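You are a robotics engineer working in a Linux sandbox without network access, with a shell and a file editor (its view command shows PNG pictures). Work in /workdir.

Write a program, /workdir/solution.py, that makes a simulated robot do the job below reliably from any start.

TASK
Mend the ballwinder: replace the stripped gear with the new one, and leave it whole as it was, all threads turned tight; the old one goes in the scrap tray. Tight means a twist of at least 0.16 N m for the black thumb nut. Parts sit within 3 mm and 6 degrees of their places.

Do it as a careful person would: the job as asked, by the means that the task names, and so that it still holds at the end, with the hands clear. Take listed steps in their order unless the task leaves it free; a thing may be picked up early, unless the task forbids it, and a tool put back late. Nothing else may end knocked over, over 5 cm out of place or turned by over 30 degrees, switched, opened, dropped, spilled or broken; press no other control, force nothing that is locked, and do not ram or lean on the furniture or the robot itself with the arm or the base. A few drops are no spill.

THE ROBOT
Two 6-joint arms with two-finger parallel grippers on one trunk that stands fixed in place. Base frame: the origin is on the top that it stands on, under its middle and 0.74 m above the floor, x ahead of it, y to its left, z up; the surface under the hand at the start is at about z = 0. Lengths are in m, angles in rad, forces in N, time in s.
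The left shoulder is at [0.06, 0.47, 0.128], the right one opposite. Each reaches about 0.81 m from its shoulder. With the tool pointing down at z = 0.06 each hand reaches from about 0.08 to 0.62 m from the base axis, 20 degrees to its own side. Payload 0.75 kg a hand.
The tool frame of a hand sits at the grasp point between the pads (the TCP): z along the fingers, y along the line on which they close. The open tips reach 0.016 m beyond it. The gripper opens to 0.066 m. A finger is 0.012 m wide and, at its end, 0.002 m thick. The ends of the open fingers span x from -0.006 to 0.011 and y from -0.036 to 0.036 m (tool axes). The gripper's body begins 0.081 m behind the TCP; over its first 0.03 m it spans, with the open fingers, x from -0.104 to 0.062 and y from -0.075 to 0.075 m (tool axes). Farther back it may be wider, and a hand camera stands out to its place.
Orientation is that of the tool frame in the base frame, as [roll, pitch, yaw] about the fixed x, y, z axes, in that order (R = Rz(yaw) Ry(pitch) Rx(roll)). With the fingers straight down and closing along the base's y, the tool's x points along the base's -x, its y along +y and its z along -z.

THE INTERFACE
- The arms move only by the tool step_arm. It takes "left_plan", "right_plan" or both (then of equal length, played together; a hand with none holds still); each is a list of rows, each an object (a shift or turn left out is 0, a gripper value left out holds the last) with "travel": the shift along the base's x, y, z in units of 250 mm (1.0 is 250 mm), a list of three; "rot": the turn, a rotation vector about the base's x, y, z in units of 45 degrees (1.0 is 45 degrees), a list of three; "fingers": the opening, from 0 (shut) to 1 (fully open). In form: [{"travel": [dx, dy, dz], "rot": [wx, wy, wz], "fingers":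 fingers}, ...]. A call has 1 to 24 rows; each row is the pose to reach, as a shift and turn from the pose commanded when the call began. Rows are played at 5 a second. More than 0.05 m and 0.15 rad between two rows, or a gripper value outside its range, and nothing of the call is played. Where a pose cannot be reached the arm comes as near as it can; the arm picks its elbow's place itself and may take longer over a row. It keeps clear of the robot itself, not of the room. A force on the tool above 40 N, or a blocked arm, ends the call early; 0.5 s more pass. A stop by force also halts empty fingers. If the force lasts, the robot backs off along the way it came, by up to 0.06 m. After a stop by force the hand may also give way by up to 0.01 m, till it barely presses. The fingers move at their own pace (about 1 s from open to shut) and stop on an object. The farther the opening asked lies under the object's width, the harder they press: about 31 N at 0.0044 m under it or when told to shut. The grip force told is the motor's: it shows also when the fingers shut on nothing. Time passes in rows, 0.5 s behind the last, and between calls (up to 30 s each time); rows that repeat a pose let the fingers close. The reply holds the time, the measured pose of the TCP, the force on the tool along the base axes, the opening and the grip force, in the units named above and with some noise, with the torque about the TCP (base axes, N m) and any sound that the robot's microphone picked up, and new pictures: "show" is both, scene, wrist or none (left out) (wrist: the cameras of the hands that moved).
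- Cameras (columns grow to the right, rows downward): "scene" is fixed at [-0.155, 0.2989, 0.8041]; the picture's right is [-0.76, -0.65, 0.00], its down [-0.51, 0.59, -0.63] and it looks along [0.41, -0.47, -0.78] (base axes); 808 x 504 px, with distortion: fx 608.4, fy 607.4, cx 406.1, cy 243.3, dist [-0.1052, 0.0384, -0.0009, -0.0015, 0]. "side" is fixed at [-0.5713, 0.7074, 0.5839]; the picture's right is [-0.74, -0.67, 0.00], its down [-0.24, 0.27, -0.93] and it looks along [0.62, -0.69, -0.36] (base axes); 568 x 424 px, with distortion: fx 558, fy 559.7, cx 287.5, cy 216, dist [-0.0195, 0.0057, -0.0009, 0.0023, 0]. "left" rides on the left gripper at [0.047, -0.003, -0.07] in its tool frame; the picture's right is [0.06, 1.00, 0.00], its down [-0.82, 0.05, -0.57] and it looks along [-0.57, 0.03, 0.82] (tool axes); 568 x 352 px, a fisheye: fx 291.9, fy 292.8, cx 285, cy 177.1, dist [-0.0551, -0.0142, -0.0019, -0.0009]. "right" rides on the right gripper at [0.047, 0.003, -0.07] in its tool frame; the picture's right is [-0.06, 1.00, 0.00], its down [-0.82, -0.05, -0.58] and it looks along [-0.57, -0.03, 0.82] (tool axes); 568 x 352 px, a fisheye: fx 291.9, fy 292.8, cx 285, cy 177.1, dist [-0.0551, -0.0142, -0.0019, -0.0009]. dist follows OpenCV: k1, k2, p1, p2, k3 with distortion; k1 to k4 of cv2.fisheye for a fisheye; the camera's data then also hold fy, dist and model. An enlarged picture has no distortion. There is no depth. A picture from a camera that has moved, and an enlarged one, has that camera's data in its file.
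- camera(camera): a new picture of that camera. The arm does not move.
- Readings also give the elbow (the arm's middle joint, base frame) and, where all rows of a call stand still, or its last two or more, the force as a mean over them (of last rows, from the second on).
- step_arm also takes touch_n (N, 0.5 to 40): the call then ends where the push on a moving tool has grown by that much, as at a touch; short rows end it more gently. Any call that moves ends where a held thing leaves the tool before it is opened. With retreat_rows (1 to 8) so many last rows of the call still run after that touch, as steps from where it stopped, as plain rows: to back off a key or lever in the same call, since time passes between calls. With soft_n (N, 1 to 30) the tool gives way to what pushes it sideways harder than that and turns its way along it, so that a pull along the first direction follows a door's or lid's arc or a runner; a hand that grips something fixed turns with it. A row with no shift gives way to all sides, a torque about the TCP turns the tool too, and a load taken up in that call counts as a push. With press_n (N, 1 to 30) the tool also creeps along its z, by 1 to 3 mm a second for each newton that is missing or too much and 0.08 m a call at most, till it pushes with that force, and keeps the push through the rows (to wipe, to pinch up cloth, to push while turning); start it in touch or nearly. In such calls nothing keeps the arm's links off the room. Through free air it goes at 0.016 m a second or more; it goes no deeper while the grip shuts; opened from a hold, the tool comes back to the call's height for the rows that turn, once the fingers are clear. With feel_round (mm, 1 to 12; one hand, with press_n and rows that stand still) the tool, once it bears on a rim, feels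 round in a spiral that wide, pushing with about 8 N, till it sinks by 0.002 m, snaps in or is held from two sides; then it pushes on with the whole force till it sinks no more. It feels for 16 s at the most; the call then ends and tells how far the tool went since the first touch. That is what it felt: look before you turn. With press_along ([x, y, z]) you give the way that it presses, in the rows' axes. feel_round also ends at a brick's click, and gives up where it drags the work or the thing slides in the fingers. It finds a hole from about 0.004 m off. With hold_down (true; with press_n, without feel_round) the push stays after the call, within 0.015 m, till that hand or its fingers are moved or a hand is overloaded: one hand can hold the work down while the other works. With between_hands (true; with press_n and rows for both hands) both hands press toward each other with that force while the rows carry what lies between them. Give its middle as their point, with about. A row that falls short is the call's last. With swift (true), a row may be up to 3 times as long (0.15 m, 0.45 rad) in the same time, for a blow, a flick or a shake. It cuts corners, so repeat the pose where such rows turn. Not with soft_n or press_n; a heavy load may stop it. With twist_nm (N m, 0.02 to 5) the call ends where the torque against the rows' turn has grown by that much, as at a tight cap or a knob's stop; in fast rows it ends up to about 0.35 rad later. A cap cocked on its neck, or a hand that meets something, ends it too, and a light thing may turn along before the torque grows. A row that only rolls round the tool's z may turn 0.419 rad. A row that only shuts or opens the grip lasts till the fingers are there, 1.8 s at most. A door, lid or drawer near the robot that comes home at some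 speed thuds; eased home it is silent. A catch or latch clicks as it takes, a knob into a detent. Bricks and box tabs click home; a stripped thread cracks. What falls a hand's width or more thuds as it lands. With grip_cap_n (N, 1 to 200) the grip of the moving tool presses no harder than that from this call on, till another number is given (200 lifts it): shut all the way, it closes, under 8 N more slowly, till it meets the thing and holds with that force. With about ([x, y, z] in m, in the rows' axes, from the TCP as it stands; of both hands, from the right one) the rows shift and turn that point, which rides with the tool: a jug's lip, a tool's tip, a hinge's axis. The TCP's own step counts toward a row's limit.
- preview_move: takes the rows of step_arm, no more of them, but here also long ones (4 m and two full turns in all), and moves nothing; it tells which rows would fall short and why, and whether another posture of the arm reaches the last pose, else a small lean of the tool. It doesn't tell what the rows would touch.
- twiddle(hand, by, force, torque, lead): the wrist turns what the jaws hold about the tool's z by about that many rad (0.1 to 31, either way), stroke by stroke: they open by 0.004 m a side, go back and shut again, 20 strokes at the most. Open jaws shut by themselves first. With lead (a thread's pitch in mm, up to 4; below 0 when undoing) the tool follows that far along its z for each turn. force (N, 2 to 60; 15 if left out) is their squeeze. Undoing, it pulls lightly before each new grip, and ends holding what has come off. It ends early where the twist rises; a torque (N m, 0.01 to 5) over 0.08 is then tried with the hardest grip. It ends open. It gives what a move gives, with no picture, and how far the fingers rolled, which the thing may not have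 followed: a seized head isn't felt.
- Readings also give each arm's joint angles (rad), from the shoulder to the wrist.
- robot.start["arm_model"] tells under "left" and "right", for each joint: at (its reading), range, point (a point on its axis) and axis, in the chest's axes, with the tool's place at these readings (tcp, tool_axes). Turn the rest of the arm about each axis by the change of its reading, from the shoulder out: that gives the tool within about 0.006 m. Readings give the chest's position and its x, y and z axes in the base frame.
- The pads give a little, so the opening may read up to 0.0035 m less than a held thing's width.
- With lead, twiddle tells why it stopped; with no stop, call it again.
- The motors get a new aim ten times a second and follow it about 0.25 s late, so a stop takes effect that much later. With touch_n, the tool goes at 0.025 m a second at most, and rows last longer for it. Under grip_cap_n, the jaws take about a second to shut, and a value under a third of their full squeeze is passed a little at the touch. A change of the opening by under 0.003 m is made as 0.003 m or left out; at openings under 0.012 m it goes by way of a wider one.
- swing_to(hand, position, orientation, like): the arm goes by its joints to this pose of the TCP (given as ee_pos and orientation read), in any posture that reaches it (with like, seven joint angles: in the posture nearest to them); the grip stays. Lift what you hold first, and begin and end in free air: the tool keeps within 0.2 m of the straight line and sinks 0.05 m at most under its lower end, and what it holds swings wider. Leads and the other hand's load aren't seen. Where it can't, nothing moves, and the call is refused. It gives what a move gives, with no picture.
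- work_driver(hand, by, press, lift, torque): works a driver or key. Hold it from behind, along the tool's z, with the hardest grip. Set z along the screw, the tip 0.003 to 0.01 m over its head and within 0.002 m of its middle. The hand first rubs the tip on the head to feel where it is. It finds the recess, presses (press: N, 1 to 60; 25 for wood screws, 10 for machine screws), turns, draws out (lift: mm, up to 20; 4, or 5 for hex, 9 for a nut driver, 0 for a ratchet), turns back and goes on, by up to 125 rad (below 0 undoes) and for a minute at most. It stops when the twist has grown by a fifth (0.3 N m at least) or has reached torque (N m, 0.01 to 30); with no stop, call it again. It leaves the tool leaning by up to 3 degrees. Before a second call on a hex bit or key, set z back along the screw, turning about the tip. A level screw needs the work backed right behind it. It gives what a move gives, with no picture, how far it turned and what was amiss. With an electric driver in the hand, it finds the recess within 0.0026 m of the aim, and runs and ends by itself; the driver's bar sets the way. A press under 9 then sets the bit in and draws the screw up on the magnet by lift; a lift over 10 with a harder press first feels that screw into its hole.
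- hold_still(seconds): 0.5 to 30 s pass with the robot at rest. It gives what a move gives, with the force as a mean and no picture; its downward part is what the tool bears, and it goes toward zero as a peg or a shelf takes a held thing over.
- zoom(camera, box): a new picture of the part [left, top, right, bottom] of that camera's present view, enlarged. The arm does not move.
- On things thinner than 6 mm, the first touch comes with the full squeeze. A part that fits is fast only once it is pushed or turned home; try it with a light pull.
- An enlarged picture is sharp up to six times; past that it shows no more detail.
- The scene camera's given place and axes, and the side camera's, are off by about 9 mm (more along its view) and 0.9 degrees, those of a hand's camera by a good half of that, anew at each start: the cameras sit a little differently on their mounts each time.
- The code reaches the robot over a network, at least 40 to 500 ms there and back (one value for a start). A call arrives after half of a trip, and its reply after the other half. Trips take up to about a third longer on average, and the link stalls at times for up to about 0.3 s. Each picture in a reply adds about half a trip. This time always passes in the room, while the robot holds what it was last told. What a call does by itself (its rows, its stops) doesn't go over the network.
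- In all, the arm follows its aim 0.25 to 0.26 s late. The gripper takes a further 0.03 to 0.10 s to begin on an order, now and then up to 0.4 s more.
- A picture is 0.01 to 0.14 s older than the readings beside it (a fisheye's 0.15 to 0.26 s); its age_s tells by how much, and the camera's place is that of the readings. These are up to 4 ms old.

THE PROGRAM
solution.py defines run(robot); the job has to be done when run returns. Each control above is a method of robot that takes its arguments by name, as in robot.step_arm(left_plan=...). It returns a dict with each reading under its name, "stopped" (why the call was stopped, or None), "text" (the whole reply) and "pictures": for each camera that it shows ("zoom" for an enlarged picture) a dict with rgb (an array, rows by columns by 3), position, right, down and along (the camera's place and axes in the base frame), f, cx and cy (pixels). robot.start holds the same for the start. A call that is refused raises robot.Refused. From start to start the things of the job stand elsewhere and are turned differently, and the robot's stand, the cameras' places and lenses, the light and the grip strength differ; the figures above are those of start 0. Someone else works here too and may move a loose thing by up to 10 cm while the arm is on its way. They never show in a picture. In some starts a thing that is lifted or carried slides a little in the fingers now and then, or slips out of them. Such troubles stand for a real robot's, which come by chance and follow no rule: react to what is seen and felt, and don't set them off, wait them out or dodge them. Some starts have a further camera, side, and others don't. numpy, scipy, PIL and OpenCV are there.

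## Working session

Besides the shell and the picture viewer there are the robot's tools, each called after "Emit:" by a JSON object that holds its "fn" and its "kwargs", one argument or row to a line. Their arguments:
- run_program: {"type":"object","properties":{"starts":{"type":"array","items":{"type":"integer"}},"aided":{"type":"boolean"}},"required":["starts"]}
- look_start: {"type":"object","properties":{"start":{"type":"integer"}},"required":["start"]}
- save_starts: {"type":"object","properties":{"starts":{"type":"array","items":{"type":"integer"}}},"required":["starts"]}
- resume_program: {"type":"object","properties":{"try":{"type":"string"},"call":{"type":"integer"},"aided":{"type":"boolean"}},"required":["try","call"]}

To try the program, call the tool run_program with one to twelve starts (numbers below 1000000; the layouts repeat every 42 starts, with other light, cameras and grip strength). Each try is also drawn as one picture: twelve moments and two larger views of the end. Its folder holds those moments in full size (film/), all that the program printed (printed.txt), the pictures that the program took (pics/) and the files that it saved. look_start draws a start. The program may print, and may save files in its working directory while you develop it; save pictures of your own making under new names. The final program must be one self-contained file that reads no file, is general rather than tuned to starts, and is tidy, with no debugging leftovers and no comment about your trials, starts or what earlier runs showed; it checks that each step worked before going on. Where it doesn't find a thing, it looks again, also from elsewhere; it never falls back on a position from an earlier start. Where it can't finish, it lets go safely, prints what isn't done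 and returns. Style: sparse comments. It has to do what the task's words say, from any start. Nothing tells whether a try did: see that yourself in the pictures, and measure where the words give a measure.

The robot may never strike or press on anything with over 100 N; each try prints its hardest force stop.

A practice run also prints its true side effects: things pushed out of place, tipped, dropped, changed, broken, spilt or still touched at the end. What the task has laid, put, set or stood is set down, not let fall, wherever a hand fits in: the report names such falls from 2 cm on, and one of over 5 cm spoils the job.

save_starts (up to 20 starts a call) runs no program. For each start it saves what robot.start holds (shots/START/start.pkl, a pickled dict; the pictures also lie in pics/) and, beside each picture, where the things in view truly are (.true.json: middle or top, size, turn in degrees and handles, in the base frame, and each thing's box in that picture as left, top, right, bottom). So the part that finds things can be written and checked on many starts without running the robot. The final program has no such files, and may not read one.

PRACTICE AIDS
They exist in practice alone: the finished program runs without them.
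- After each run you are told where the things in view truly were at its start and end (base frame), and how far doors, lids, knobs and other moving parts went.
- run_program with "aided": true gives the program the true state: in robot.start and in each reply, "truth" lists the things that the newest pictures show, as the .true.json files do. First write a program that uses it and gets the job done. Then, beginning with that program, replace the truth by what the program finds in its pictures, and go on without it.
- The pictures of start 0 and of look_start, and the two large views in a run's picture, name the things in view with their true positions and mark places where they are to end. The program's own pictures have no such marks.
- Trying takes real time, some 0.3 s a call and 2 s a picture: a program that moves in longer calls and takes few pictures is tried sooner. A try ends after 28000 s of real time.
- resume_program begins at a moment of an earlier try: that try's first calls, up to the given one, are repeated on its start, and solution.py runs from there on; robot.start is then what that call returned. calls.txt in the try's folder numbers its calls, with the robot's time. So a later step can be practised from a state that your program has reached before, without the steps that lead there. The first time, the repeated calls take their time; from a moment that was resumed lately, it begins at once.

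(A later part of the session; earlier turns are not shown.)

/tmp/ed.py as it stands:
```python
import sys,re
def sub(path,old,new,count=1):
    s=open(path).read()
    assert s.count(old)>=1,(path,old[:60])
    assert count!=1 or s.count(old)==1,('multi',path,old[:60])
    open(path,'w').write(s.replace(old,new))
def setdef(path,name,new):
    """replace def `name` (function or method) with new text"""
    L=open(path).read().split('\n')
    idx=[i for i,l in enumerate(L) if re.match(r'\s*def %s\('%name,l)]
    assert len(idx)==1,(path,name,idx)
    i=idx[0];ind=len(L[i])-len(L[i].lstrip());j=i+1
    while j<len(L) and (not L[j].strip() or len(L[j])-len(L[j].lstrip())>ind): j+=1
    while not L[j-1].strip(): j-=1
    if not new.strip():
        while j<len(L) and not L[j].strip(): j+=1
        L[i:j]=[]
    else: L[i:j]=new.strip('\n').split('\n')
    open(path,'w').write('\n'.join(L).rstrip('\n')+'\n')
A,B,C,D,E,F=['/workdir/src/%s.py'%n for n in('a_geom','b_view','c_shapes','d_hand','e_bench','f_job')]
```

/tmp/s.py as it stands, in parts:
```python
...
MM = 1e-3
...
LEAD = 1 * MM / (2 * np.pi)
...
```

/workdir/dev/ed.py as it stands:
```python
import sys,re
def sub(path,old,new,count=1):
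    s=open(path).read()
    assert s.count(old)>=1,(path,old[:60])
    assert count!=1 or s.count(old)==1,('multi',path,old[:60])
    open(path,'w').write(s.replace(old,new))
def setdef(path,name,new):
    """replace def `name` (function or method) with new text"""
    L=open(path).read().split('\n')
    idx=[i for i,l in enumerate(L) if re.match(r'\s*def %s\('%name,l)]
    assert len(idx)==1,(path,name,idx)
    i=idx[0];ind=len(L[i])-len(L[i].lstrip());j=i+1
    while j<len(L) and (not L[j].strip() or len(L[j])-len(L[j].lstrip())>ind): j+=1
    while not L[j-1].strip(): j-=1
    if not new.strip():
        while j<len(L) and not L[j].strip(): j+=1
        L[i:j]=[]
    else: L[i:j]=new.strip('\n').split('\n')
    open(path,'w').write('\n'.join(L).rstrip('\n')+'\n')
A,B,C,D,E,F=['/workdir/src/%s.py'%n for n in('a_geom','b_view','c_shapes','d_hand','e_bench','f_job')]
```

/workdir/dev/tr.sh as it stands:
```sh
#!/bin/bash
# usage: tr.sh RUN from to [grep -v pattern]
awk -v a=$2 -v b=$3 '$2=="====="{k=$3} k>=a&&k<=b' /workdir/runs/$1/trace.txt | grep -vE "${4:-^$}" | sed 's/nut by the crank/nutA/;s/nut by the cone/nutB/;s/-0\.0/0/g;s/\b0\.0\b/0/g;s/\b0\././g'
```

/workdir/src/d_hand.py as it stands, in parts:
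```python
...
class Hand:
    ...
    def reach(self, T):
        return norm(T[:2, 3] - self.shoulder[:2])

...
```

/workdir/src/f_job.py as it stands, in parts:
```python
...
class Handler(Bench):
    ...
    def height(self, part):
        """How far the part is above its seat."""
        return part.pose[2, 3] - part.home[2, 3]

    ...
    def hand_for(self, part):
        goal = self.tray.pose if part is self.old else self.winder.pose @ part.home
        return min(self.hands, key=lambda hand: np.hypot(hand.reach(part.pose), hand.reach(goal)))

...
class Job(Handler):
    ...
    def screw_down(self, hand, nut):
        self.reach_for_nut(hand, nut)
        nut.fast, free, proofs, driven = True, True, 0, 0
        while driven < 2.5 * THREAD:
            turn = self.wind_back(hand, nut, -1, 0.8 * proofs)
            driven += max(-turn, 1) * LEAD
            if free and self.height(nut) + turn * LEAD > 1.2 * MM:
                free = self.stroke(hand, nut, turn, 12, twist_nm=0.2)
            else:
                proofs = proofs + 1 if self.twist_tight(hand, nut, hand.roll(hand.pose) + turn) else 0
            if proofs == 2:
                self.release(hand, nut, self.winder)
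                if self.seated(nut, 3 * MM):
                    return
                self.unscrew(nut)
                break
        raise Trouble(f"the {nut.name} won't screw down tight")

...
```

Emit:
{"fn": "run_program", "kwargs": {
  "starts": [0,8,2,22,17,9,27,24,63],
  "aided": true
}}

```text
start 0: the program ran to its end; ended at 1502 s after 1399 calls; force stops 0; side effects: wool gear worn was dropped, not set down; picture: runs/048_start0/film.png
truly, at the start (base frame, m): large drive gear middle [0.14, 0.097, 0.035], turned -90.0 degrees; spindle pinion middle [0.14, 0.009, 0.035], turned -90.0 degrees; new gear middle [0.114, -0.157, 0.01], turned -24.0 degrees; bridge plate middle [0.14, 0.05, 0.042], turned -90.0 degrees; black thumb nut middle [0.14, 0.15, 0.052], turned -90.0 degrees; black thumb nut middle [0.14, -0.05, 0.052], turned -90.0 degrees; ballwinder crank middle [0.119, 0.097, 0.073], turned -90.0 degrees; winding cone middle [0.14, 0.009, 0.094], turned -90.0 degrees; stripped gear middle [0.14, 0.041, 0.028], turned -90.0 degrees; scrap tray top [0.249, -0.297, 0.004], turned -79.0 degrees; leaflet middle [0.445, 0.062, 0.133], turned -74.0 degrees; ballwinder base middle [0.14, 0.05, 0.029], turned -90.0 degrees; scrap tray middle [0.249, -0.297, 0.013], turned -79.0 degrees
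truly, at the end (base frame, m): large drive gear middle [0.14, 0.098, 0.035], turned -91.0 degrees; spindle pinion middle [0.14, 0.01, 0.035], turned -92.0 degrees; new gear middle [0.114, -0.157, 0.01], turned -24.0 degrees; bridge plate middle [0.023, 0.214, 0.003], turned -105.0 degrees; black thumb nut middle [0.207, 0.214, 0.008], turned 139.0 degrees; black thumb nut middle [0.236, -0.045, 0.008], turned 95.0 degrees; ballwinder crank middle [0.107, 0.178, 0.026], turned -1.0 degrees; winding cone middle [0.222, -0.163, 0.045], turned -67.0 degrees; stripped gear middle [0.211, -0.124, 0.01], turned 175.0 degrees; scrap tray top [0.249, -0.297, 0.004], turned -79.0 degrees; scrap tray middle [0.249, -0.297, 0.013], turned -79.0 degrees; ballwinder base middle [0.14, 0.05, 0.029], turned -90.0 degrees
Setback: the cone slipped out of the fingers.
Setback: there was no room round the cone.
Setback: there was no room round the cone.
Setback: there was no room round the cone.
Setback: the right arm was stopped on its way.
Setback: the stripped gear slipped out of the fingers.
Setback: the stripped gear is nowhere to be seen.
Setback: the stripped gear isn't where it was.
Setback: the stripped gear is nowhere to be seen.
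Setback: the stripped gear isn't where it was.
Setback: the stripped gear is nowhere to be seen.
Setback: the stripped gear is nowhere to be seen.
Setback: the stripped gear is nowhere to be seen.
FAILED in 6 scrap the stripped gear Trouble('too many setbacks')
real 1597

start 8: the program ran to its end; ended at 493 s after 403 calls; force stops 0; side effects: wool base was pushed out of place; wool nut is still touched; picture: runs/048_start8/film.png
truly, at the start (base frame, m): large drive gear middle [0.11, -0.097, 0.035], turned 90.0 degrees; spindle pinion middle [0.11, -0.009, 0.035], turned 90.0 degrees; new gear middle [0.019, 0.115, 0.01], turned -133.0 degrees; bridge plate middle [0.11, -0.05, 0.042], turned 90.0 degrees; black thumb nut middle [0.11, -0.15, 0.052], turned 90.0 degrees; black thumb nut middle [0.11, 0.05, 0.052], turned 90.0 degrees; ballwinder crank middle [0.131, -0.097, 0.073], turned 90.0 degrees; winding cone middle [0.11, -0.009, 0.094], turned 90.0 degrees; stripped gear middle [0.11, -0.041, 0.028], turned 90.0 degrees; scrap tray top [0.204, 0.273, 0.004], turned -29.0 degrees; scrap tray middle [0.204, 0.273, 0.013], turned -29.0 degrees; ballwinder base middle [0.11, -0.05, 0.029], turned 90.0 degrees
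truly, at the end (base frame, m): large drive gear middle [0.116, -0.147, 0.035], turned 61.0 degrees; spindle pinion middle [0.162, -0.072, 0.035], turned 71.0 degrees; new gear middle [0.019, 0.115, 0.01], turned -133.0 degrees; bridge plate middle [0.141, -0.107, 0.042], turned 58.0 degrees; black thumb nut middle [0.089, -0.193, 0.052], turned 59.0 degrees; black thumb nut middle [-0.008, 0.174, 0.011], turned 150.0 degrees; ballwinder crank middle [0.135, -0.157, 0.073], turned 61.0 degrees; winding cone middle [0.118, 0.152, 0.045], turned -31.0 degrees; stripped gear middle [0.145, -0.099, 0.028], turned 58.0 degrees; scrap tray top [0.204, 0.273, 0.004], turned -29.0 degrees; scrap tray middle [0.204, 0.273, 0.013], turned -29.0 degrees; leaflet middle [-0.217, -0.007, 0.133], turned 91.0 degrees; ballwinder base middle [0.141, -0.107, 0.029], turned 59.0 degrees
Setback: the nut by the cone slipped out of the fingers.
Setback: something is in the way under the nut by the cone.
Setback: something is in the way under the nut by the cone.
Setback: something is in the way under the nut by the cone.
Setback: something is in the way under the nut by the cone.
Setback: something is in the way under the nut by the cone.
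Setback: something is in the way under the nut by the cone.
Setback: something is in the way under the nut by the cone.
FAILED in 2 take off the nut by the cone Trouble('too many setbacks')
real 667

start 2: the program ran to its end; ended at 2239 s after 1428 calls; force stops 0; side effects: none; picture: runs/048_start2/film.png
truly, at the start (base frame, m): large drive gear middle [0.14, 0.097, 0.035], turned -90.0 degrees; spindle pinion middle [0.14, 0.009, 0.035], turned -90.0 degrees; new gear middle [0.046, -0.149, 0.01], turned -136.0 degrees; bridge plate middle [0.14, 0.05, 0.042], turned -90.0 degrees; black thumb nut middle [0.14, 0.15, 0.052], turned -90.0 degrees; black thumb nut middle [0.14, -0.05, 0.052], turned -90.0 degrees; ballwinder crank middle [0.119, 0.097, 0.073], turned -90.0 degrees; winding cone middle [0.14, 0.009, 0.094], turned -90.0 degrees; stripped gear middle [0.14, 0.041, 0.028], turned -90.0 degrees; scrap tray top [0.227, -0.246, 0.004], turned -122.0 degrees; leaflet middle [0.405, 0.084, 0.133], turned -79.0 degrees; scrap tray middle [0.227, -0.246, 0.013], turned -122.0 degrees; ballwinder base middle [0.14, 0.05, 0.029], turned -90.0 degrees
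truly, at the end (base frame, m): large drive gear middle [0.138, 0.096, 0.035], turned -90.0 degrees; spindle pinion middle [0.139, 0.009, 0.035], turned -75.0 degrees; new gear middle [0.138, 0.041, 0.028], turned 162.0 degrees; bridge plate middle [0.139, 0.049, 0.042], turned -90.0 degrees; black thumb nut middle [0.138, 0.15, 0.052], turned 109.0 degrees; black thumb nut middle [0.127, -0.087, 0.012], turned 38.0 degrees; ballwinder crank middle [0.111, 0.185, 0.026], turned -8.0 degrees; winding cone middle [0.256, -0.1, 0.045], turned 21.0 degrees; stripped gear middle [0.229, -0.245, 0.014], turned -70.0 degrees; scrap tray top [0.227, -0.246, 0.004], turned -122.0 degrees; ballwinder base middle [0.138, 0.05, 0.029], turned -90.0 degrees; scrap tray middle [0.227, -0.246, 0.013], turned -122.0 degrees; leaflet middle [0.405, 0.084, 0.133], turned -79.0 degrees
Setback: the crank slipped out of the fingers.
Setback: there was no room round the crank.
Setback: the new gear slipped out of the fingers.
Setback: there was no room round the new gear.
Setback: the nut by the cone slipped out of the fingers.
Setback: the nut by the cone isn't where it was.
Setback: the nut by the cone isn't where it was.
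Setback: the nut by the cone isn't where it was.
Setback: the nut by the cone isn't where it was.
Setback: the nut by the cone isn't where it was.
Setback: the nut by the cone isn't where it was.
Setback: the nut by the cone isn't where it was.
FAILED in 10 tighten the nut by the cone Trouble('too many setbacks')
real 2333

start 22: the program ran to its end; ended at 1470 s after 1427 calls; force stops 0; side effects: none; picture: runs/048_start22/film.png
truly, at the start (base frame, m): large drive gear middle [0.11, -0.147, 0.035], turned 90.0 degrees; spindle pinion middle [0.11, -0.059, 0.035], turned 90.0 degrees; new gear middle [0.162, 0.06, 0.01], turned 35.0 degrees; bridge plate middle [0.11, -0.1, 0.042], turned 90.0 degrees; black thumb nut middle [0.11, -0.2, 0.052], turned 90.0 degrees; black thumb nut middle [0.11, 0.0, 0.052], turned 90.0 degrees; ballwinder crank middle [0.131, -0.147, 0.073], turned 90.0 degrees; winding cone middle [0.11, -0.059, 0.094], turned 90.0 degrees; stripped gear middle [0.11, -0.091, 0.028], turned 90.0 degrees; scrap tray top [0.209, 0.235, 0.004], turned 73.0 degrees; ballwinder base middle [0.11, -0.1, 0.029], turned 90.0 degrees; scrap tray middle [0.209, 0.235, 0.013], turned 73.0 degrees
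truly, at the end (base frame, m): large drive gear middle [0.109, -0.148, 0.035], turned 91.0 degrees; spindle pinion middle [0.109, -0.06, 0.035], turned 92.0 degrees; new gear middle [0.109, -0.092, 0.028], turned 44.0 degrees; bridge plate middle [0.108, -0.1, 0.042], turned 90.0 degrees; black thumb nut middle [0.109, -0.201, 0.052], turned 39.0 degrees; black thumb nut middle [0.109, -0.001, 0.052], turned -51.0 degrees; ballwinder crank middle [0.012, -0.269, 0.009], turned -3.0 degrees; winding cone middle [0.086, 0.118, 0.045], turned -45.0 degrees; stripped gear middle [0.209, 0.237, 0.014], turned 126.0 degrees; scrap tray top [0.209, 0.235, 0.004], turned 73.0 degrees; ballwinder base middle [0.109, -0.101, 0.029], turned 90.0 degrees; leaflet middle [-0.193, -0.06, 0.133], turned 94.0 degrees; scrap tray middle [0.209, 0.235, 0.013], turned 73.0 degrees
Setback: the nut by the crank slipped out of the fingers.
Setback: the bridge slipped out of the fingers.
Setback: the crank slipped out of the fingers.
Setback: the fingers can't get round the crank.
Setback: there was no room round the crank.
Setback: the crank isn't where it was.
Setback: the crank isn't where it was.
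Setback: the crank isn't where it was.
Setback: the crank isn't where it was.
Setback: the crank isn't where it was.
FAILED in 11 fit the crank Trouble('too many setbacks')
real 1802

start 17: the program ran to its end; ended at 1559 s after 1578 calls; force stops 0; side effects: none; picture: runs/048_start17/film.png
truly, at the start (base frame, m): large drive gear middle [0.14, 0.097, 0.035], turned -90.0 degrees; spindle pinion middle [0.14, 0.009, 0.035], turned -90.0 degrees; new gear middle [0.263, -0.09, 0.01], turned -81.0 degrees; bridge plate middle [0.14, 0.05, 0.042], turned -90.0 degrees; black thumb nut middle [0.14, 0.15, 0.052], turned -90.0 degrees; black thumb nut middle [0.14, -0.05, 0.052], turned -90.0 degrees; ballwinder crank middle [0.119, 0.097, 0.073], turned -90.0 degrees; winding cone middle [0.14, 0.009, 0.094], turned -90.0 degrees; stripped gear middle [0.14, 0.041, 0.028], turned -90.0 degrees; scrap tray top [0.119, -0.282, 0.004], turned -81.0 degrees; leaflet middle [0.43, -0.038, 0.133], turned -85.0 degrees; ballwinder base middle [0.14, 0.05, 0.029], turned -90.0 degrees; scrap tray middle [0.119, -0.282, 0.013], turned -81.0 degrees
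truly, at the end (base frame, m): large drive gear middle [0.138, 0.093, 0.035], turned -91.0 degrees; spindle pinion middle [0.137, 0.005, 0.035], turned -84.0 degrees; new gear middle [0.138, 0.037, 0.028], turned 29.0 degrees; bridge plate middle [0.138, 0.045, 0.042], turned -91.0 degrees; black thumb nut middle [0.139, 0.146, 0.052], turned 122.0 degrees; black thumb nut middle [0.136, -0.054, 0.052], turned 140.0 degrees; ballwinder crank middle [0.118, 0.093, 0.073], turned -91.0 degrees; winding cone middle [0.137, 0.005, 0.094], turned -40.0 degrees; stripped gear middle [0.117, -0.279, 0.014], turned 155.0 degrees; scrap tray top [0.116, -0.282, 0.004], turned -82.0 degrees; scrap tray middle [0.116, -0.282, 0.013], turned -82.0 degrees; ballwinder base middle [0.138, 0.046, 0.029], turned -91.0 degrees; leaflet middle [0.43, -0.038, 0.133], turned -85.0 degrees
Setback: the cone slipped out of the fingers.
Setback: there was no room round the cone.
Setback: the right arm was stopped on its way.
Setback: the new gear slipped out of the fingers.
Setback: the new gear isn't where it was.
Setback: the nut by the cone slipped out of the fingers.
ALL DONE
real 1972

start 9: the program ran to its end; ended at 1961 s after 1881 calls; force stops 0; side effects: none; picture: runs/048_start9/film.png
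truly, at the start (base frame, m): large drive gear middle [0.16, -0.097, 0.035], turned 90.0 degrees; spindle pinion middle [0.16, -0.009, 0.035], turned 90.0 degrees; new gear middle [0.201, 0.239, 0.01], turned 15.0 degrees; bridge plate middle [0.16, -0.05, 0.042], turned 90.0 degrees; black thumb nut middle [0.16, -0.15, 0.052], turned 90.0 degrees; black thumb nut middle [0.16, 0.05, 0.052], turned 90.0 degrees; ballwinder crank middle [0.181, -0.097, 0.073], turned 90.0 degrees; winding cone middle [0.16, -0.009, 0.094], turned 90.0 degrees; stripped gear middle [0.16, -0.041, 0.028], turned 90.0 degrees; ballwinder base middle [0.16, -0.05, 0.029], turned 90.0 degrees; scrap tray middle [0.02, 0.28, 0.013], turned 96.0 degrees
truly, at the end (base frame, m): large drive gear middle [0.163, -0.09, 0.035], turned 95.0 degrees; spindle pinion middle [0.157, -0.002, 0.035], turned 90.0 degrees; new gear middle [0.159, -0.034, 0.028], turned 1.0 degrees; bridge plate middle [0.159, -0.042, 0.042], turned 94.0 degrees; black thumb nut middle [0.167, -0.143, 0.052], turned -127.0 degrees; black thumb nut middle [0.153, 0.057, 0.052], turned 148.0 degrees; ballwinder crank middle [0.184, -0.088, 0.073], turned 95.0 degrees; winding cone middle [0.157, -0.002, 0.094], turned -26.0 degrees; stripped gear middle [0.02, 0.281, 0.014], turned 6.0 degrees; scrap tray top [0.02, 0.28, 0.004], turned 96.0 degrees; scrap tray middle [0.02, 0.28, 0.013], turned 96.0 degrees; ballwinder base middle [0.16, -0.043, 0.029], turned 94.0 degrees
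Setback: the nut by the cone slipped out of the fingers.
Setback: the stripped gear slipped out of the fingers.
Setback: the crank slipped out of the fingers.
Setback: the crank is nowhere to be seen.
Setback: the crank is nowhere to be seen.
Setback: the crank has fallen over.
Setback: there was no room round the crank.
ALL DONE
real 2389

start 27: the program ran to its end; ended at 1943 s after 1488 calls; force stops 0; side effects: none; picture: runs/048_start27/film.png
truly, at the start (base frame, m): large drive gear middle [0.14, 0.097, 0.035], turned -90.0 degrees; spindle pinion middle [0.14, 0.009, 0.035], turned -90.0 degrees; new gear middle [0.062, -0.14, 0.01], turned -104.0 degrees; bridge plate middle [0.14, 0.05, 0.042], turned -90.0 degrees; black thumb nut middle [0.14, 0.15, 0.052], turned -90.0 degrees; black thumb nut middle [0.14, -0.05, 0.052], turned -90.0 degrees; ballwinder crank middle [0.119, 0.097, 0.073], turned -90.0 degrees; winding cone middle [0.14, 0.009, 0.094], turned -90.0 degrees; stripped gear middle [0.14, 0.041, 0.028], turned -90.0 degrees; scrap tray top [0.177, -0.177, 0.004], turned -68.0 degrees; leaflet middle [0.411, 0.177, 0.133], turned -77.0 degrees; scrap tray middle [0.177, -0.177, 0.013], turned -68.0 degrees; ballwinder base middle [0.14, 0.05, 0.029], turned -90.0 degrees
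truly, at the end (base frame, m): large drive gear middle [0.14, 0.096, 0.035], turned -89.0 degrees; spindle pinion middle [0.14, 0.008, 0.035], turned -88.0 degrees; new gear middle [0.14, 0.04, 0.028], turned -54.0 degrees; bridge plate middle [0.078, 0.077, 0.003], turned -90.0 degrees; black thumb nut middle [0.177, 0.216, 0.008], turned 115.0 degrees; black thumb nut middle [0.251, -0.094, 0.008], turned 102.0 degrees; ballwinder crank middle [0.047, 0.201, 0.009], turned -118.0 degrees; winding cone middle [0.258, -0.014, 0.045], turned 21.0 degrees; stripped gear middle [0.177, -0.175, 0.014], turned -144.0 degrees; scrap tray top [0.177, -0.176, 0.004], turned -68.0 degrees; ballwinder base middle [0.14, 0.049, 0.029], turned -90.0 degrees; scrap tray middle [0.177, -0.176, 0.013], turned -68.0 degrees; leaflet middle [0.413, 0.177, 0.133], turned -77.0 degrees
Setback: the crank slipped out of the fingers.
Setback: the bridge slipped out of the fingers.
Setback: the bridge is nowhere to be seen.
Setback: the bridge is nowhere to be seen.
Setback: the bridge is nowhere to be seen.
Setback: the bridge is nowhere to be seen.
Setback: there was no room round the bridge.
Setback: there was no room round the bridge.
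Setback: there was no room round the bridge.
FAILED in 8 fit the bridge Trouble('too many setbacks')
real 2263

start 24: the program ran to its end; ended at 2128 s after 1396 calls; force stops 2, the hardest at 152 N; side effects: none; picture: runs/048_start24/film.png
truly, at the start (base frame, m): large drive gear middle [0.16, -0.097, 0.035], turned 90.0 degrees; spindle pinion middle [0.16, -0.009, 0.035], turned 90.0 degrees; new gear middle [0.122, 0.123, 0.01], turned 164.0 degrees; bridge plate middle [0.16, -0.05, 0.042], turned 90.0 degrees; black thumb nut middle [0.16, -0.15, 0.052], turned 90.0 degrees; black thumb nut middle [0.16, 0.05, 0.052], turned 90.0 degrees; ballwinder crank middle [0.181, -0.097, 0.073], turned 90.0 degrees; winding cone middle [0.16, -0.009, 0.094], turned 90.0 degrees; stripped gear middle [0.16, -0.041, 0.028], turned 90.0 degrees; scrap tray top [0.201, 0.248, 0.004], turned 90.0 degrees; ballwinder base middle [0.16, -0.05, 0.029], turned 90.0 degrees; scrap tray middle [0.201, 0.248, 0.013], turned 90.0 degrees
truly, at the end (base frame, m): large drive gear middle [0.158, -0.096, 0.035], turned 89.0 degrees; spindle pinion middle [0.158, -0.008, 0.035], turned 105.0 degrees; new gear middle [0.122, 0.123, 0.01], turned 164.0 degrees; bridge plate middle [0.133, -0.066, 0.051], turned 89.0 degrees; black thumb nut middle [0.259, -0.147, 0.008], turned -97.0 degrees; black thumb nut middle [0.258, 0.026, 0.008], turned -159.0 degrees; ballwinder crank middle [0.128, -0.178, 0.027], turned -177.0 degrees; winding cone middle [0.273, 0.109, 0.045], turned -18.0 degrees; stripped gear middle [0.158, -0.04, 0.028], turned 90.0 degrees; scrap tray top [0.201, 0.248, 0.004], turned 90.0 degrees; leaflet middle [-0.284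, 0.014, 0.133], turned 90.0 degrees; ballwinder base middle [0.158, -0.049, 0.029], turned 90.0 degrees
Setback: the nut by the crank slipped out of the fingers.
Setback: there was no room round the nut by the crank.
Setback: there was no room round the nut by the crank.
Setback: there was no room round the nut by the crank.
Setback: the bridge slipped out of the fingers.
Setback: the bridge is nowhere to be seen.
Setback: the bridge is nowhere to be seen.
Setback: the left arm was stopped on its way.
Setback: the bridge is nowhere to be seen.
Setback: the bridge is nowhere to be seen.
Setback: the bridge is nowhere to be seen.
Setback: the left arm was stopped on its way.
FAILED in 5 take off the bridge Trouble('too many setbacks')
real 2328

start 63: the program ran to its end; ended at 1749 s after 1435 calls; force stops 0; side effects: none; picture: runs/048_start63/film.png
truly, at the start (base frame, m): large drive gear middle [0.11, -0.147, 0.035], turned 90.0 degrees; spindle pinion middle [0.11, -0.059, 0.035], turned 90.0 degrees; new gear middle [0.239, 0.097, 0.01], turned -23.0 degrees; bridge plate middle [0.11, -0.1, 0.042], turned 90.0 degrees; black thumb nut middle [0.11, -0.2, 0.052], turned 90.0 degrees; black thumb nut middle [0.11, 0.0, 0.052], turned 90.0 degrees; ballwinder crank middle [0.131, -0.147, 0.073], turned 90.0 degrees; winding cone middle [0.11, -0.059, 0.094], turned 90.0 degrees; stripped gear middle [0.11, -0.091, 0.028], turned 90.0 degrees; scrap tray top [0.06, 0.256, 0.004], turned 53.0 degrees; ballwinder base middle [0.11, -0.1, 0.029], turned 90.0 degrees; scrap tray middle [0.06, 0.256, 0.013], turned 53.0 degrees
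truly, at the end (base frame, m): large drive gear middle [0.109, -0.146, 0.035], turned 90.0 degrees; spindle pinion middle [0.11, -0.058, 0.035], turned 74.0 degrees; new gear middle [0.11, -0.091, 0.028], turned -42.0 degrees; bridge plate middle [0.109, -0.099, 0.042], turned 90.0 degrees; black thumb nut middle [0.109, -0.2, 0.052], turned -127.0 degrees; black thumb nut middle [0.11, 0.0, 0.052], turned 47.0 degrees; ballwinder crank middle [0.13, -0.146, 0.073], turned 90.0 degrees; winding cone middle [0.11, -0.058, 0.094], turned -46.0 degrees; stripped gear middle [0.062, 0.253, 0.014], turned 111.0 degrees; scrap tray top [0.06, 0.256, 0.004], turned 53.0 degrees; scrap tray middle [0.06, 0.256, 0.013], turned 53.0 degrees; ballwinder base middle [0.11, -0.1, 0.029], turned 90.0 degrees
Setback: the right arm was stopped on its way.
Setback: the nut by the crank isn't where it was.
Setback: the fingers have left the nut by the cone.
ALL DONE
real 2167
```

```bash
cd /workdir && dev/tr.sh 048_start63 0 14 | grep -B7 -A3 SETBACK | cut -c1-220
```

```text
689 ===== 7 fit the new gear t=841 real=1061
690 route left [210.0 380.0 260.0] roll -.2 lack 0 z [54.8 260.0]
692 route right [232.7 91.8 120.0] roll .1 lack 0 z [261.5 120.0]
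697 look r no winder
697 locate new gear [4.1 7.3 .6 .1 .1 2.4] .80 .88 True true-est [1.2 .3 -.7] tilt 0
697 route right [236.7 99.1 69.8] roll .1 lack 0 z [129.8 129.8]
698 !! step_arm right hand out of reach, approached as far as the arm can: row 2 (row 2: the arm is stretched; short by .014 m and .017 rad)
698 SETBACK the right arm was stopped on its way
700 route right [210.0 -380.0 260.0] roll .2 lack 0 z [170.6 260.0]
703 route left [237.0 94.3 120.0] roll -.1 lack 0 z [259.9 120.0]
708 look l [.7 -.3 -.2 .1 -.1 0] [-.4 -.3 .1] .70
--
837 look r [.1 0 0 0 0 0] [-.1 0 -.1] .85
837 locate bridge [.1 -.1 0 .1 0 0] .79 .93 True true-est [-.6 -.1 .6] tilt 0
838 ===== 9 tighten the nutA t=1010 real=1249
839 route right [134.2 -270.4 66.0] roll .9 lack 0 z [106.0 106.0]
844 look r [-.1 -.7 0 0 -.1 .2] [.4 .3 0] .72
844 locate nutA [3.1 30.4 1.8 0 0 0] .07 .10 False true-est [-48.1 65.4 -3.5] tilt 0
844 locate nutA [-46.9 -12.5 1.8 .1 -.1 0] .20 .53 False true-est [-5.1 15.4 -3.5] tilt 0
844 SETBACK the nutA isn't where it was
846 route right [210.0 -380.0 260.0] roll .2 lack 0 z [103.8 260.0]
849 route right [143.9 -334.4 125.0] roll .7 lack 0 z [260.0 125.0]
854 look r [-.4 -.4 -.7 .2 0 0] [.2 0 .1] .71
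--
1244 locate nutB [.2 -.3 1.2 .1 .1 0] .87 .88 True true-est [.3 .2 -1.8] tilt 0
1247 hand wound h=1.5 r tip [100.9 -.8 50.8] ax [-.2 -.1] roll -1.0 F [.7 .6 -1.5] Tz .06 op 34.1
1248 hand shut r tip [100.2 -1.9 50.4] ax [-.1 -.1] roll -1.0 F [-.1 -4.3 -3.4] Tz .05 op 23.3
1249 !! step_arm stopped in row 8 (right hand): the torque grew by the amount asked=
1249 drift [8.1 -11.6 -.4] nut [10.0 -7.2 -.6] spring [-2.1 -2.5 -3.2] W [107.2 -99.9]
1254 look r [-.1 -.4 -.3 -.1 .1 .1] [.2 .4 -.1] .71
1254 locate nutB [0 -.1 0 .1 0 0] .70 .85 True true-est [.1 -0 -1.8] tilt 0
1254 SETBACK the fingers have left the nutB
1256 route right [210.0 -380.0 260.0] roll .2 lack 0 z [123.3 260.0]
1259 route left [108.1 -1.9 120.0] roll .2 lack 0 z [261.3 120.0]
1264 look l [.1 -.8 .7 .2 .2 0] [-.2 .5 0] .88
```

```bash
cd /workdir && dev/tr.sh 048_start63 10 10 'look|locate|sink|shut' | cut -c1-170 | head -70
```

```text
1015 ===== 10 tighten the nutB t=1242 real=1545
1016 route right [209.3 1.0 120.0] roll -.5 lack 0 z [128.5 128.5]
1021 route right [211.3 1.1 65.0] roll -.5 lack 0 z [125.0 125.0]
1037 hand round r tip [97.7 -103.1 4.8] ax [-.1 -.2] roll -.5 F [-2.7 -6.5 .4] Tz 01 op 43.0
1038 hand up r tip [97.7 -103.1 4.8] ax [-.1 -.2] roll -.5 F [-1.2 -5.0 .5] Tz 03 op 23.8
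1042 route right [107.8 1.8 121.7] roll -.2 lack 0 z [41.1 121.7]
1047 pin [.2 -.4 0] .73
1066 LANDED [.3 -.9 7.2 0 .1 .1]
1073 hand wound h=6.4 r tip [99.6 -.6 55.9] ax [-.2 .2] roll -.2 F [0 4.5 -.1] Tz 01 op 33.8
1075 drift [-.1 -5.2 -.5] nut [1.3 -.3 -.5] spring [.8 -3.4 -4.9] W [107.4 -99.9]
1082 hand wound h=6.1 r tip [100.1 -.3 55.2] ax [-.2 .3] roll -.2 F [-.2 .3 -.1] Tz 02 op 34.3
1084 drift [-.2 -5.6 -.4] nut [1.3 -.2 -.4] spring [-1.9 -3.5 -5.2] W [107.4 -99.9]
1093 hand wound h=5.7 r tip [100.5 -.5 55.3] ax [.2 .1] roll -.2 F [-.2 1.5 -1.1] Tz 02 op 33.6
1095 drift [-.1 -6.5 -.5] nut [1.2 -.7 -.5] spring [1.9 -3.9 -5.6] W [107.4 -99.8]
1106 hand wound h=5.5 r tip [99.6 .7 52.9] ax [0 .1] roll -.2 F [-.3 5.4 .8] Tz .01 op 33.8
1108 drift [-.4 -3.1 -.7] nut [1.2 .1 -.7] spring [-4.4 2.6 2.4] W [107.4 -99.9]
1116 hand wound h=4.9 r tip [99.7 -.4 51.4] ax [0 -.1] roll -.2 F [.2 4.8 .5] Tz .00 op 33.6
1118 drift [-.5 -3.9 -1.0] nut [2.0 -.3 -1.0] spring [-1.2 1.5 1.0] W [107.3 -99.8]
1123 hand wound h=4.3 r tip [99.4 .5 54.3] ax [0 0] roll -.2 F [-.5 -3.3 .5] Tz .00 op 34.3
1125 drift [-.5 -4.4 -1.3] nut [1.4 0 -1.3] spring [1.0 -1.3 -2.2] W [107.3 -99.7]
1133 hand wound h=3.7 r tip [100.6 .8 52.1] ax [.2 0] roll -.2 F [0 -1.5 -.7] Tz .00 op 33.6
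1135 drift [0 -6.0 -.8] nut [1.5 -.6 -.8] spring [-.1 -2.0 -5.6] W [107.3 -99.7]
1145 hand wound h=3.6 r tip [100.7 -.2 50.8] ax [.1 .1] roll -.2 F [1.2 5.9 .5] Tz .04 op 33.8
1147 drift [.2 -7.2 -.2] nut [2.4 -2.9 -.2] spring [-1.3 .8 -3.9] W [107.2 -99.7]
1156 hand wound h=3.4 r tip [100.8 -1.0 53.3] ax [.1 .1] roll -.2 F [.1 -.3 -1.2] Tz 01 op 33.6
1158 drift [-.4 -7.2 -1.0] nut [1.4 .1 -1.0] spring [-2.8 -3.5 -5.7] W [107.3 -99.7]
1165 hand wound h=3.0 r tip [99.9 -.7 53.2] ax [-.1 .2] roll -.2 F [0 -4.0 -1.0] Tz .02 op 33.8
1167 drift [-.2 -5.1 -.8] nut [1.3 .1 -.8] spring [.4 -3.5 -5.2] W [107.3 -99.9]
1174 hand wound h=2.4 r tip [100.4 .5 49.4] ax [0 0] roll -.2 F [-.5 -3.9 -2.3] Tz .05 op 34.3
1176 drift [-.5 -4.7 -1.3] nut [1.8 1.3 -1.3] spring [-2.0 -.6 -2.2] W [107.2 -99.8]
1189 hand wound h=1.9 r tip [100.9 -1.1 51.7] ax [.1 .1] roll -.2 F [1.6 5.5 .6] Tz 02 op 33.8
1191 drift [.2 -9.4 -.5] nut [1.9 -2.5 -.5] spring [2.3 2.3 1.0] W [107.3 -99.8]
1201 hand wound h=1.8 r tip [98.7 .4 48.1] ax [0 -.2] roll -.2 F [.9 4.5 -.2] Tz .04 op 33.6
1203 drift [0 -3.0 -1.2] nut [1.6 -.7 -1.3] spring [-2.4 -3.4 -4.7] W [107.2 -99.8]
1212 hand wound h=1.4 r tip [100.5 .4 50.4] ax [-.1 -.1] roll -.2 F [.4 4.4 0] Tz .04 op 33.6
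1214 hand twist r tip [99.2 -1.3 49.8] ax [.4 .2] roll -2.4 F [-.6 3.4 1.3] Tz .01 op 23.3
1215 hand twist r tip [98.9 -1.1 49.5] ax [.5 .1] roll -2.8 F [.6 5.4 4.6] Tz .01 op 23.3
1223 hand wound h=.9 r tip [99.9 .5 51.7] ax [0 -.2] roll -.2 F [.1 -3.9 -1.7] Tz .02 op 34.3
1225 hand twist r tip [99.7 -.5 51.2] ax [.6 -.3] roll -2.4 F [-.1 -.6 -.8] Tz .08 op 23.8
1226 hand twist r tip [99.9 -.4 51.6] ax [.9 -.6] roll -2.8 F [1.7 3.5 .3] Tz .25 op 24.0
1235 hand wound h=.3 r tip [99.9 -.9 48.1] ax [-.2 -.1] roll -.2 F [-.5 -2.4 -.1] Tz 01 op 33.8
1237 !! step_arm stopped in row 3 (right hand): the torque grew by the amount asked=
1237 hand twist r tip [100.7 -.9 48.3] ax [-.2 .2] roll -.3 F [1.2 4.4 2.4] Tz 09 op 23.3
1238 hand twist r tip [100.6 -.9 48.2] ax [-.3 .1] roll -.3 F [1.4 2.9 -.1] Tz .36 op 23.0
1247 hand wound h=1.5 r tip [100.9 -.8 50.8] ax [-.2 -.1] roll -1.0 F [.7 .6 -1.5] Tz .06 op 34.1
1249 !! step_arm stopped in row 8 (right hand): the torque grew by the amount asked=
1249 drift [8.1 -11.6 -.4] nut [10.0 -7.2 -.6] spring [-2.1 -2.5 -3.2] W [107.2 -99.9]
1254 SETBACK the fingers have left the nutB
1256 route right [210.0 -380.0 260.0] roll .2 lack 0 z [123.3 260.0]
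1259 route left [108.1 -1.9 120.0] roll .2 lack 0 z [261.3 120.0]
1264 route left [108.0 -.9 110.1] roll .2 lack 0 z [114.0 110.1]
1280 hand round l tip [101.5 .1 50.0] ax [0 .2] roll .2 F [.9 .4 -2.5] Tz .04 op 42.7
1289 hand wound h=0 l tip [100.9 .8 49.5] ax [-.1 -.1] roll 2.8 F [.6 -3.3 0] Tz 03 op 33.6
1291 !! step_arm stopped in row 3 (left hand): the torque grew by the amount asked=
1291 hand twist l tip [100.9 -.9 49.4] ax [-.2 -.2] roll 2.7 F [.1 -3.8 .9] Tz -.34 op 22.3
1292 hand twist l tip [100.9 -.9 49.4] ax [-.2 -.2] roll 2.7 F [.2 2.3 -.6] Tz .13 op 22.1
1293 hand twist l tip [100.9 -1.0 49.4] ax [-.1 -.2] roll 2.7 F [-.8 -3.2 .6] Tz .47 op 22.3
1303 hand wound h=1.2 l tip [97.7 .5 51.1] ax [.3 -.4] roll 2.0 F [.4 -1.7 -1.5] Tz .02 op 34.3
1305 !! step_arm stopped in row 3 (left hand): the torque grew by the amount asked=
1305 hand twist l tip [99.2 1.1 50.9] ax [0 -.1] roll 1.9 F [.5 .5 2.0] Tz -.36 op 22.1
1306 hand twist l tip [99.2 1.1 50.9] ax [0 -.1] roll 1.9 F [-.4 2.5 .2] Tz .23 op 22.1
1307 hand twist l tip [99.2 1.1 50.9] ax [-.1 -.1] roll 1.9 F [-1.1 -4.6 2.5] Tz .48 op 22.1
```

```bash
cd /workdir && python3 - <<'E'
import sys; sys.path.insert(0,'dev')
from ed import *
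sub(F,'''np.hypot(hand.reach(part.pose), hand.reach(goal))''','''max(hand.reach(part.pose), hand.reach(goal))''')
sub(F,'''            if free and self.height(nut) + turn * LEAD > 1.2 * MM:
                free =''','''            free &= self.height(nut) + turn * LEAD > 1.2 * MM
            if free:
                free =''')
E
dev/tr.sh 048_start0 6 6 'sink|shut|hand up' | awk '/DROP/{p=1} p' | cut -c1-150 | head -75
```

```text
834 DROP stripped gear [101.7 2.2 94.8]
835 SETBACK the stripped gear slipped out of the fingers
837 route right [210.0 -380.0 260.0] roll .2 lack 0 z [152.7 260.0]
840 route right [125.9 -116.4 125.0] roll 0 lack 0 z [263.3 125.0]
845 wood cone .22 
845 look r [-.1 -.8 0 .1 -.1 0] [0 .3 0] .75
845 spot stripped gear [59.1 -77.8 -72.5 -55.9 -68.8 -13.9] tilt 90 .62 .34 true-est [-.4 15.6 -11] tilt 0
845 spot stripped gear [59.9 -78.5 -72.0 -69.6 -117.2 -3.3] tilt 138 .61 .33 true-est [-4.8 13.6 -4.1] tilt 0
845 spot stripped gear [56.4 -76.1 -72.5 -73.3 -53.1 -37.5] tilt 90 .63 .29 true-est [3.9 13.8 -11] tilt 0
845 locate stripped gear [-.3 0 -3.1 0 -.2 -11.5] .24 .00 False true-est [165 71.4 -17.9] tilt 0
845 route right [210.0 -380.0 260.0] roll .2 lack 0 z [123.0 260.0]
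848 route right [179.3 -181.3 134.8] roll 0 lack 0 z [260.1 134.8]
853 look r [.3 -.7 -.2 0 -.1 .1] [-.1 .4 0] .76
853 locate stripped gear [-.1 0 -.2 0 -.1 -8.8] .24 .00 False true-est [165 71.1 -20.8] tilt 0
854 route right [75.5 -175.5 170.0] roll 0 lack 0 z [132.9 170.0]
859 wood cone .16 
859 look r [-.5 -.1 0 .1 0 0] [.2 .2 .1] .76
859 route right [203.6 -167.4 170.0] roll 0 lack 0 z [171.6 170.0]
864 look r [.3 -.1 0 -.1 0 0] [-.1 .2 0] .85
864 route right [210.0 -380.0 260.0] roll .2 lack 0 z [170.1 260.0]
866 route left [75.9 134.3 170.0] roll 0 lack 0 z [260.5 170.0]
871 look l [1.0 -.2 -1.0 -.2 .1 .1] [-.3 .4 0] .83
871 route left [210.0 380.0 260.0] roll -.2 lack 0 z [166.5 260.0]
873 route right [180.0 -161.4 140.1] roll 0 lack 0 z [261.8 140.1]
878 wood cone .14 
878 look r [-.1 -.4 .2 0 0 .1] [0 .2 0] .77
878 locate stripped gear [0 0 .1 0 -.1 5.6] .22 .00 False true-est [165 71.1 -21.1] tilt 0
878 route right [210.0 -380.0 260.0] roll .2 lack 0 z [139.3 260.0]
880 route left [206.5 127.5 170.0] roll 0 lack 0 z [260.0 170.0]
885 look l [.5 .1 1.7 -.1 0 .1] [-.1 -.1 0] .69
885 route left [210.0 380.0 260.0] roll -.2 lack 0 z [171.2 260.0]
887 route right [182.7 -183.8 134.6] roll 0 lack 0 z [261.3 134.6]
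892 look r [-.1 -.2 0 0 -.1 0] [.1 .1 0] .75
892 locate stripped gear [0 0 2.7 0 0 3.1] .13 .00 False true-est [165 71 -23.7] tilt 0
892 route right [73.2 -304.7 170.0] roll 0 lack 0 z [131.1 170.0]
897 wood cone .12 
897 look r [-.2 -.3 -.5 0 .1 .1] [.1 .1 0] .78
897 route right [190.3 -289.0 170.0] roll 0 lack 0 z [172.4 170.0]
902 look r no winder
902 route right [210.0 -380.0 260.0] roll .2 lack 0 z [170.0 260.0]
904 route left [73.9 274.2 170.0] roll 0 lack 0 z [260.4 170.0]
909 look l [0 .6 -.7 0 .1 .1] [-.1 -.1 0] .76
909 route left [194.1 260.9 170.0] roll 0 lack 0 z [166.2 170.0]
914 look l [.5 .5 0 .2 -.1 -.1] [.1 -.4 0] .78
914 route left [73.2 304.7 170.0] roll 0 lack 0 z [165.7 170.0]
919 look l [-.3 1.0 -.2 -.2 0 0] [0 -.4 0] .73
919 route left [190.3 289.0 170.0] roll 0 lack 0 z [170.4 170.0]
924 look l [.4 .2 -.2 .1 -.1 0] [0 -.2 0] .72
924 SETBACK the stripped gear is nowhere to be seen
926 route left [210.0 380.0 260.0] roll -.2 lack 0 z [208.9 260.0]
929 route right [125.9 -116.4 125.0] roll 0 lack 0 z [260.2 125.0]
934 look r [-.4 -.2 -.1 0 -.1 0] [.3 .1 .1] .74
934 spot stripped gear [68.4 -71.7 -93.3 -4.6 .2 124.2] tilt 1 .61 .68 true-est [-1.9 -.6 -.2] tilt 0
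934 spot stripped gear [59.0 -78.2 -72.5 -70.1 -57.0 -32.3] tilt 90 .69 .37 true-est [1 12.5 -11] tilt 0
934 spot stripped gear [61.9 -75.5 -72.0 -69.6 -117.2 -3.3] tilt 138 .63 .33 true-est [-2.3 11.7 -4.1] tilt 0
934 locate stripped gear [-.2 0 -4.2 0 -.2 -15.0] .19 .00 False true-est [165 71.2 -16.8] tilt 0
934 route right [199.2 -97.2 70.2] roll -2.5 lack 0 z [130.2 130.2]
940 look r [.4 -.2 -.5 -.3 0 .1] [-.2 .1 -.1] .82
940 spot stripped gear [.5 .6 0 .4 .6 .2] tilt 0 .87 .67 true-est [-1.4 -1.6 -.2] tilt 0
940 spot stripped gear [1.7 18.0 20.8 90.4 -8.6 -14.6] tilt 90 .84 .31 true-est [6.4 -.2 -11] tilt 0
940 spot stripped gear [-1.5 5.8 21.3 27.2 -162.3 -62.1] tilt 138 .94 .26 true-est [10.3 2.2 -4.1] tilt 0
940 locate stripped gear [0 0 0 0 0 0] .00 .00 False true-est [165 71 -21] tilt 0
940 route right [206.2 -118.0 120.0] roll .5 lack 0 z [127.7 127.7]
946 look r [0 .5 -.8 -.2 .2 0] [0 -.2 -.1] .71
946 locate stripped gear [-1.1 -.5 -.2 -.6 .3 -.2] .66 .59 True true-est [-1.5 -.8 -0] tilt 0
946 route right [205.3 -118.4 69.0] roll .5 lack 0 z [117.2 109.0]
951 look r [-.1 -.3 -.1 -.1 .1 0] [0 0 0] .83
951 locate stripped gear [.5 -.5 .3 -.9 .2 17.3] .52 .62 True true-est [-2 -1.2 -.3] tilt 0
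955 look r [0 -.3 .1 -.1 0 -.1] [-.1 0 .1] .85
955 locate stripped gear [0 -.1 0 0 0 .1] .31 .65 False true-est [-2.2 -1 -.3] tilt 0
955 locate stripped gear [.1 -.1 0 0 0 .2] .31 .66 False true-est [-2.2 -1.1 -.3] tilt 0
955 SETBACK the stripped gear isn't where it was
957 route right [210.0 -380.0 260.0] roll .2 lack 0 z [117.8 260.0]
960 route right [181.7 -184.1 125.0] roll 0 lack 0 z [261.7 125.0]
965 look r [.1 -.6 -.2 .1 0 0] [0 .3 0] .76
```

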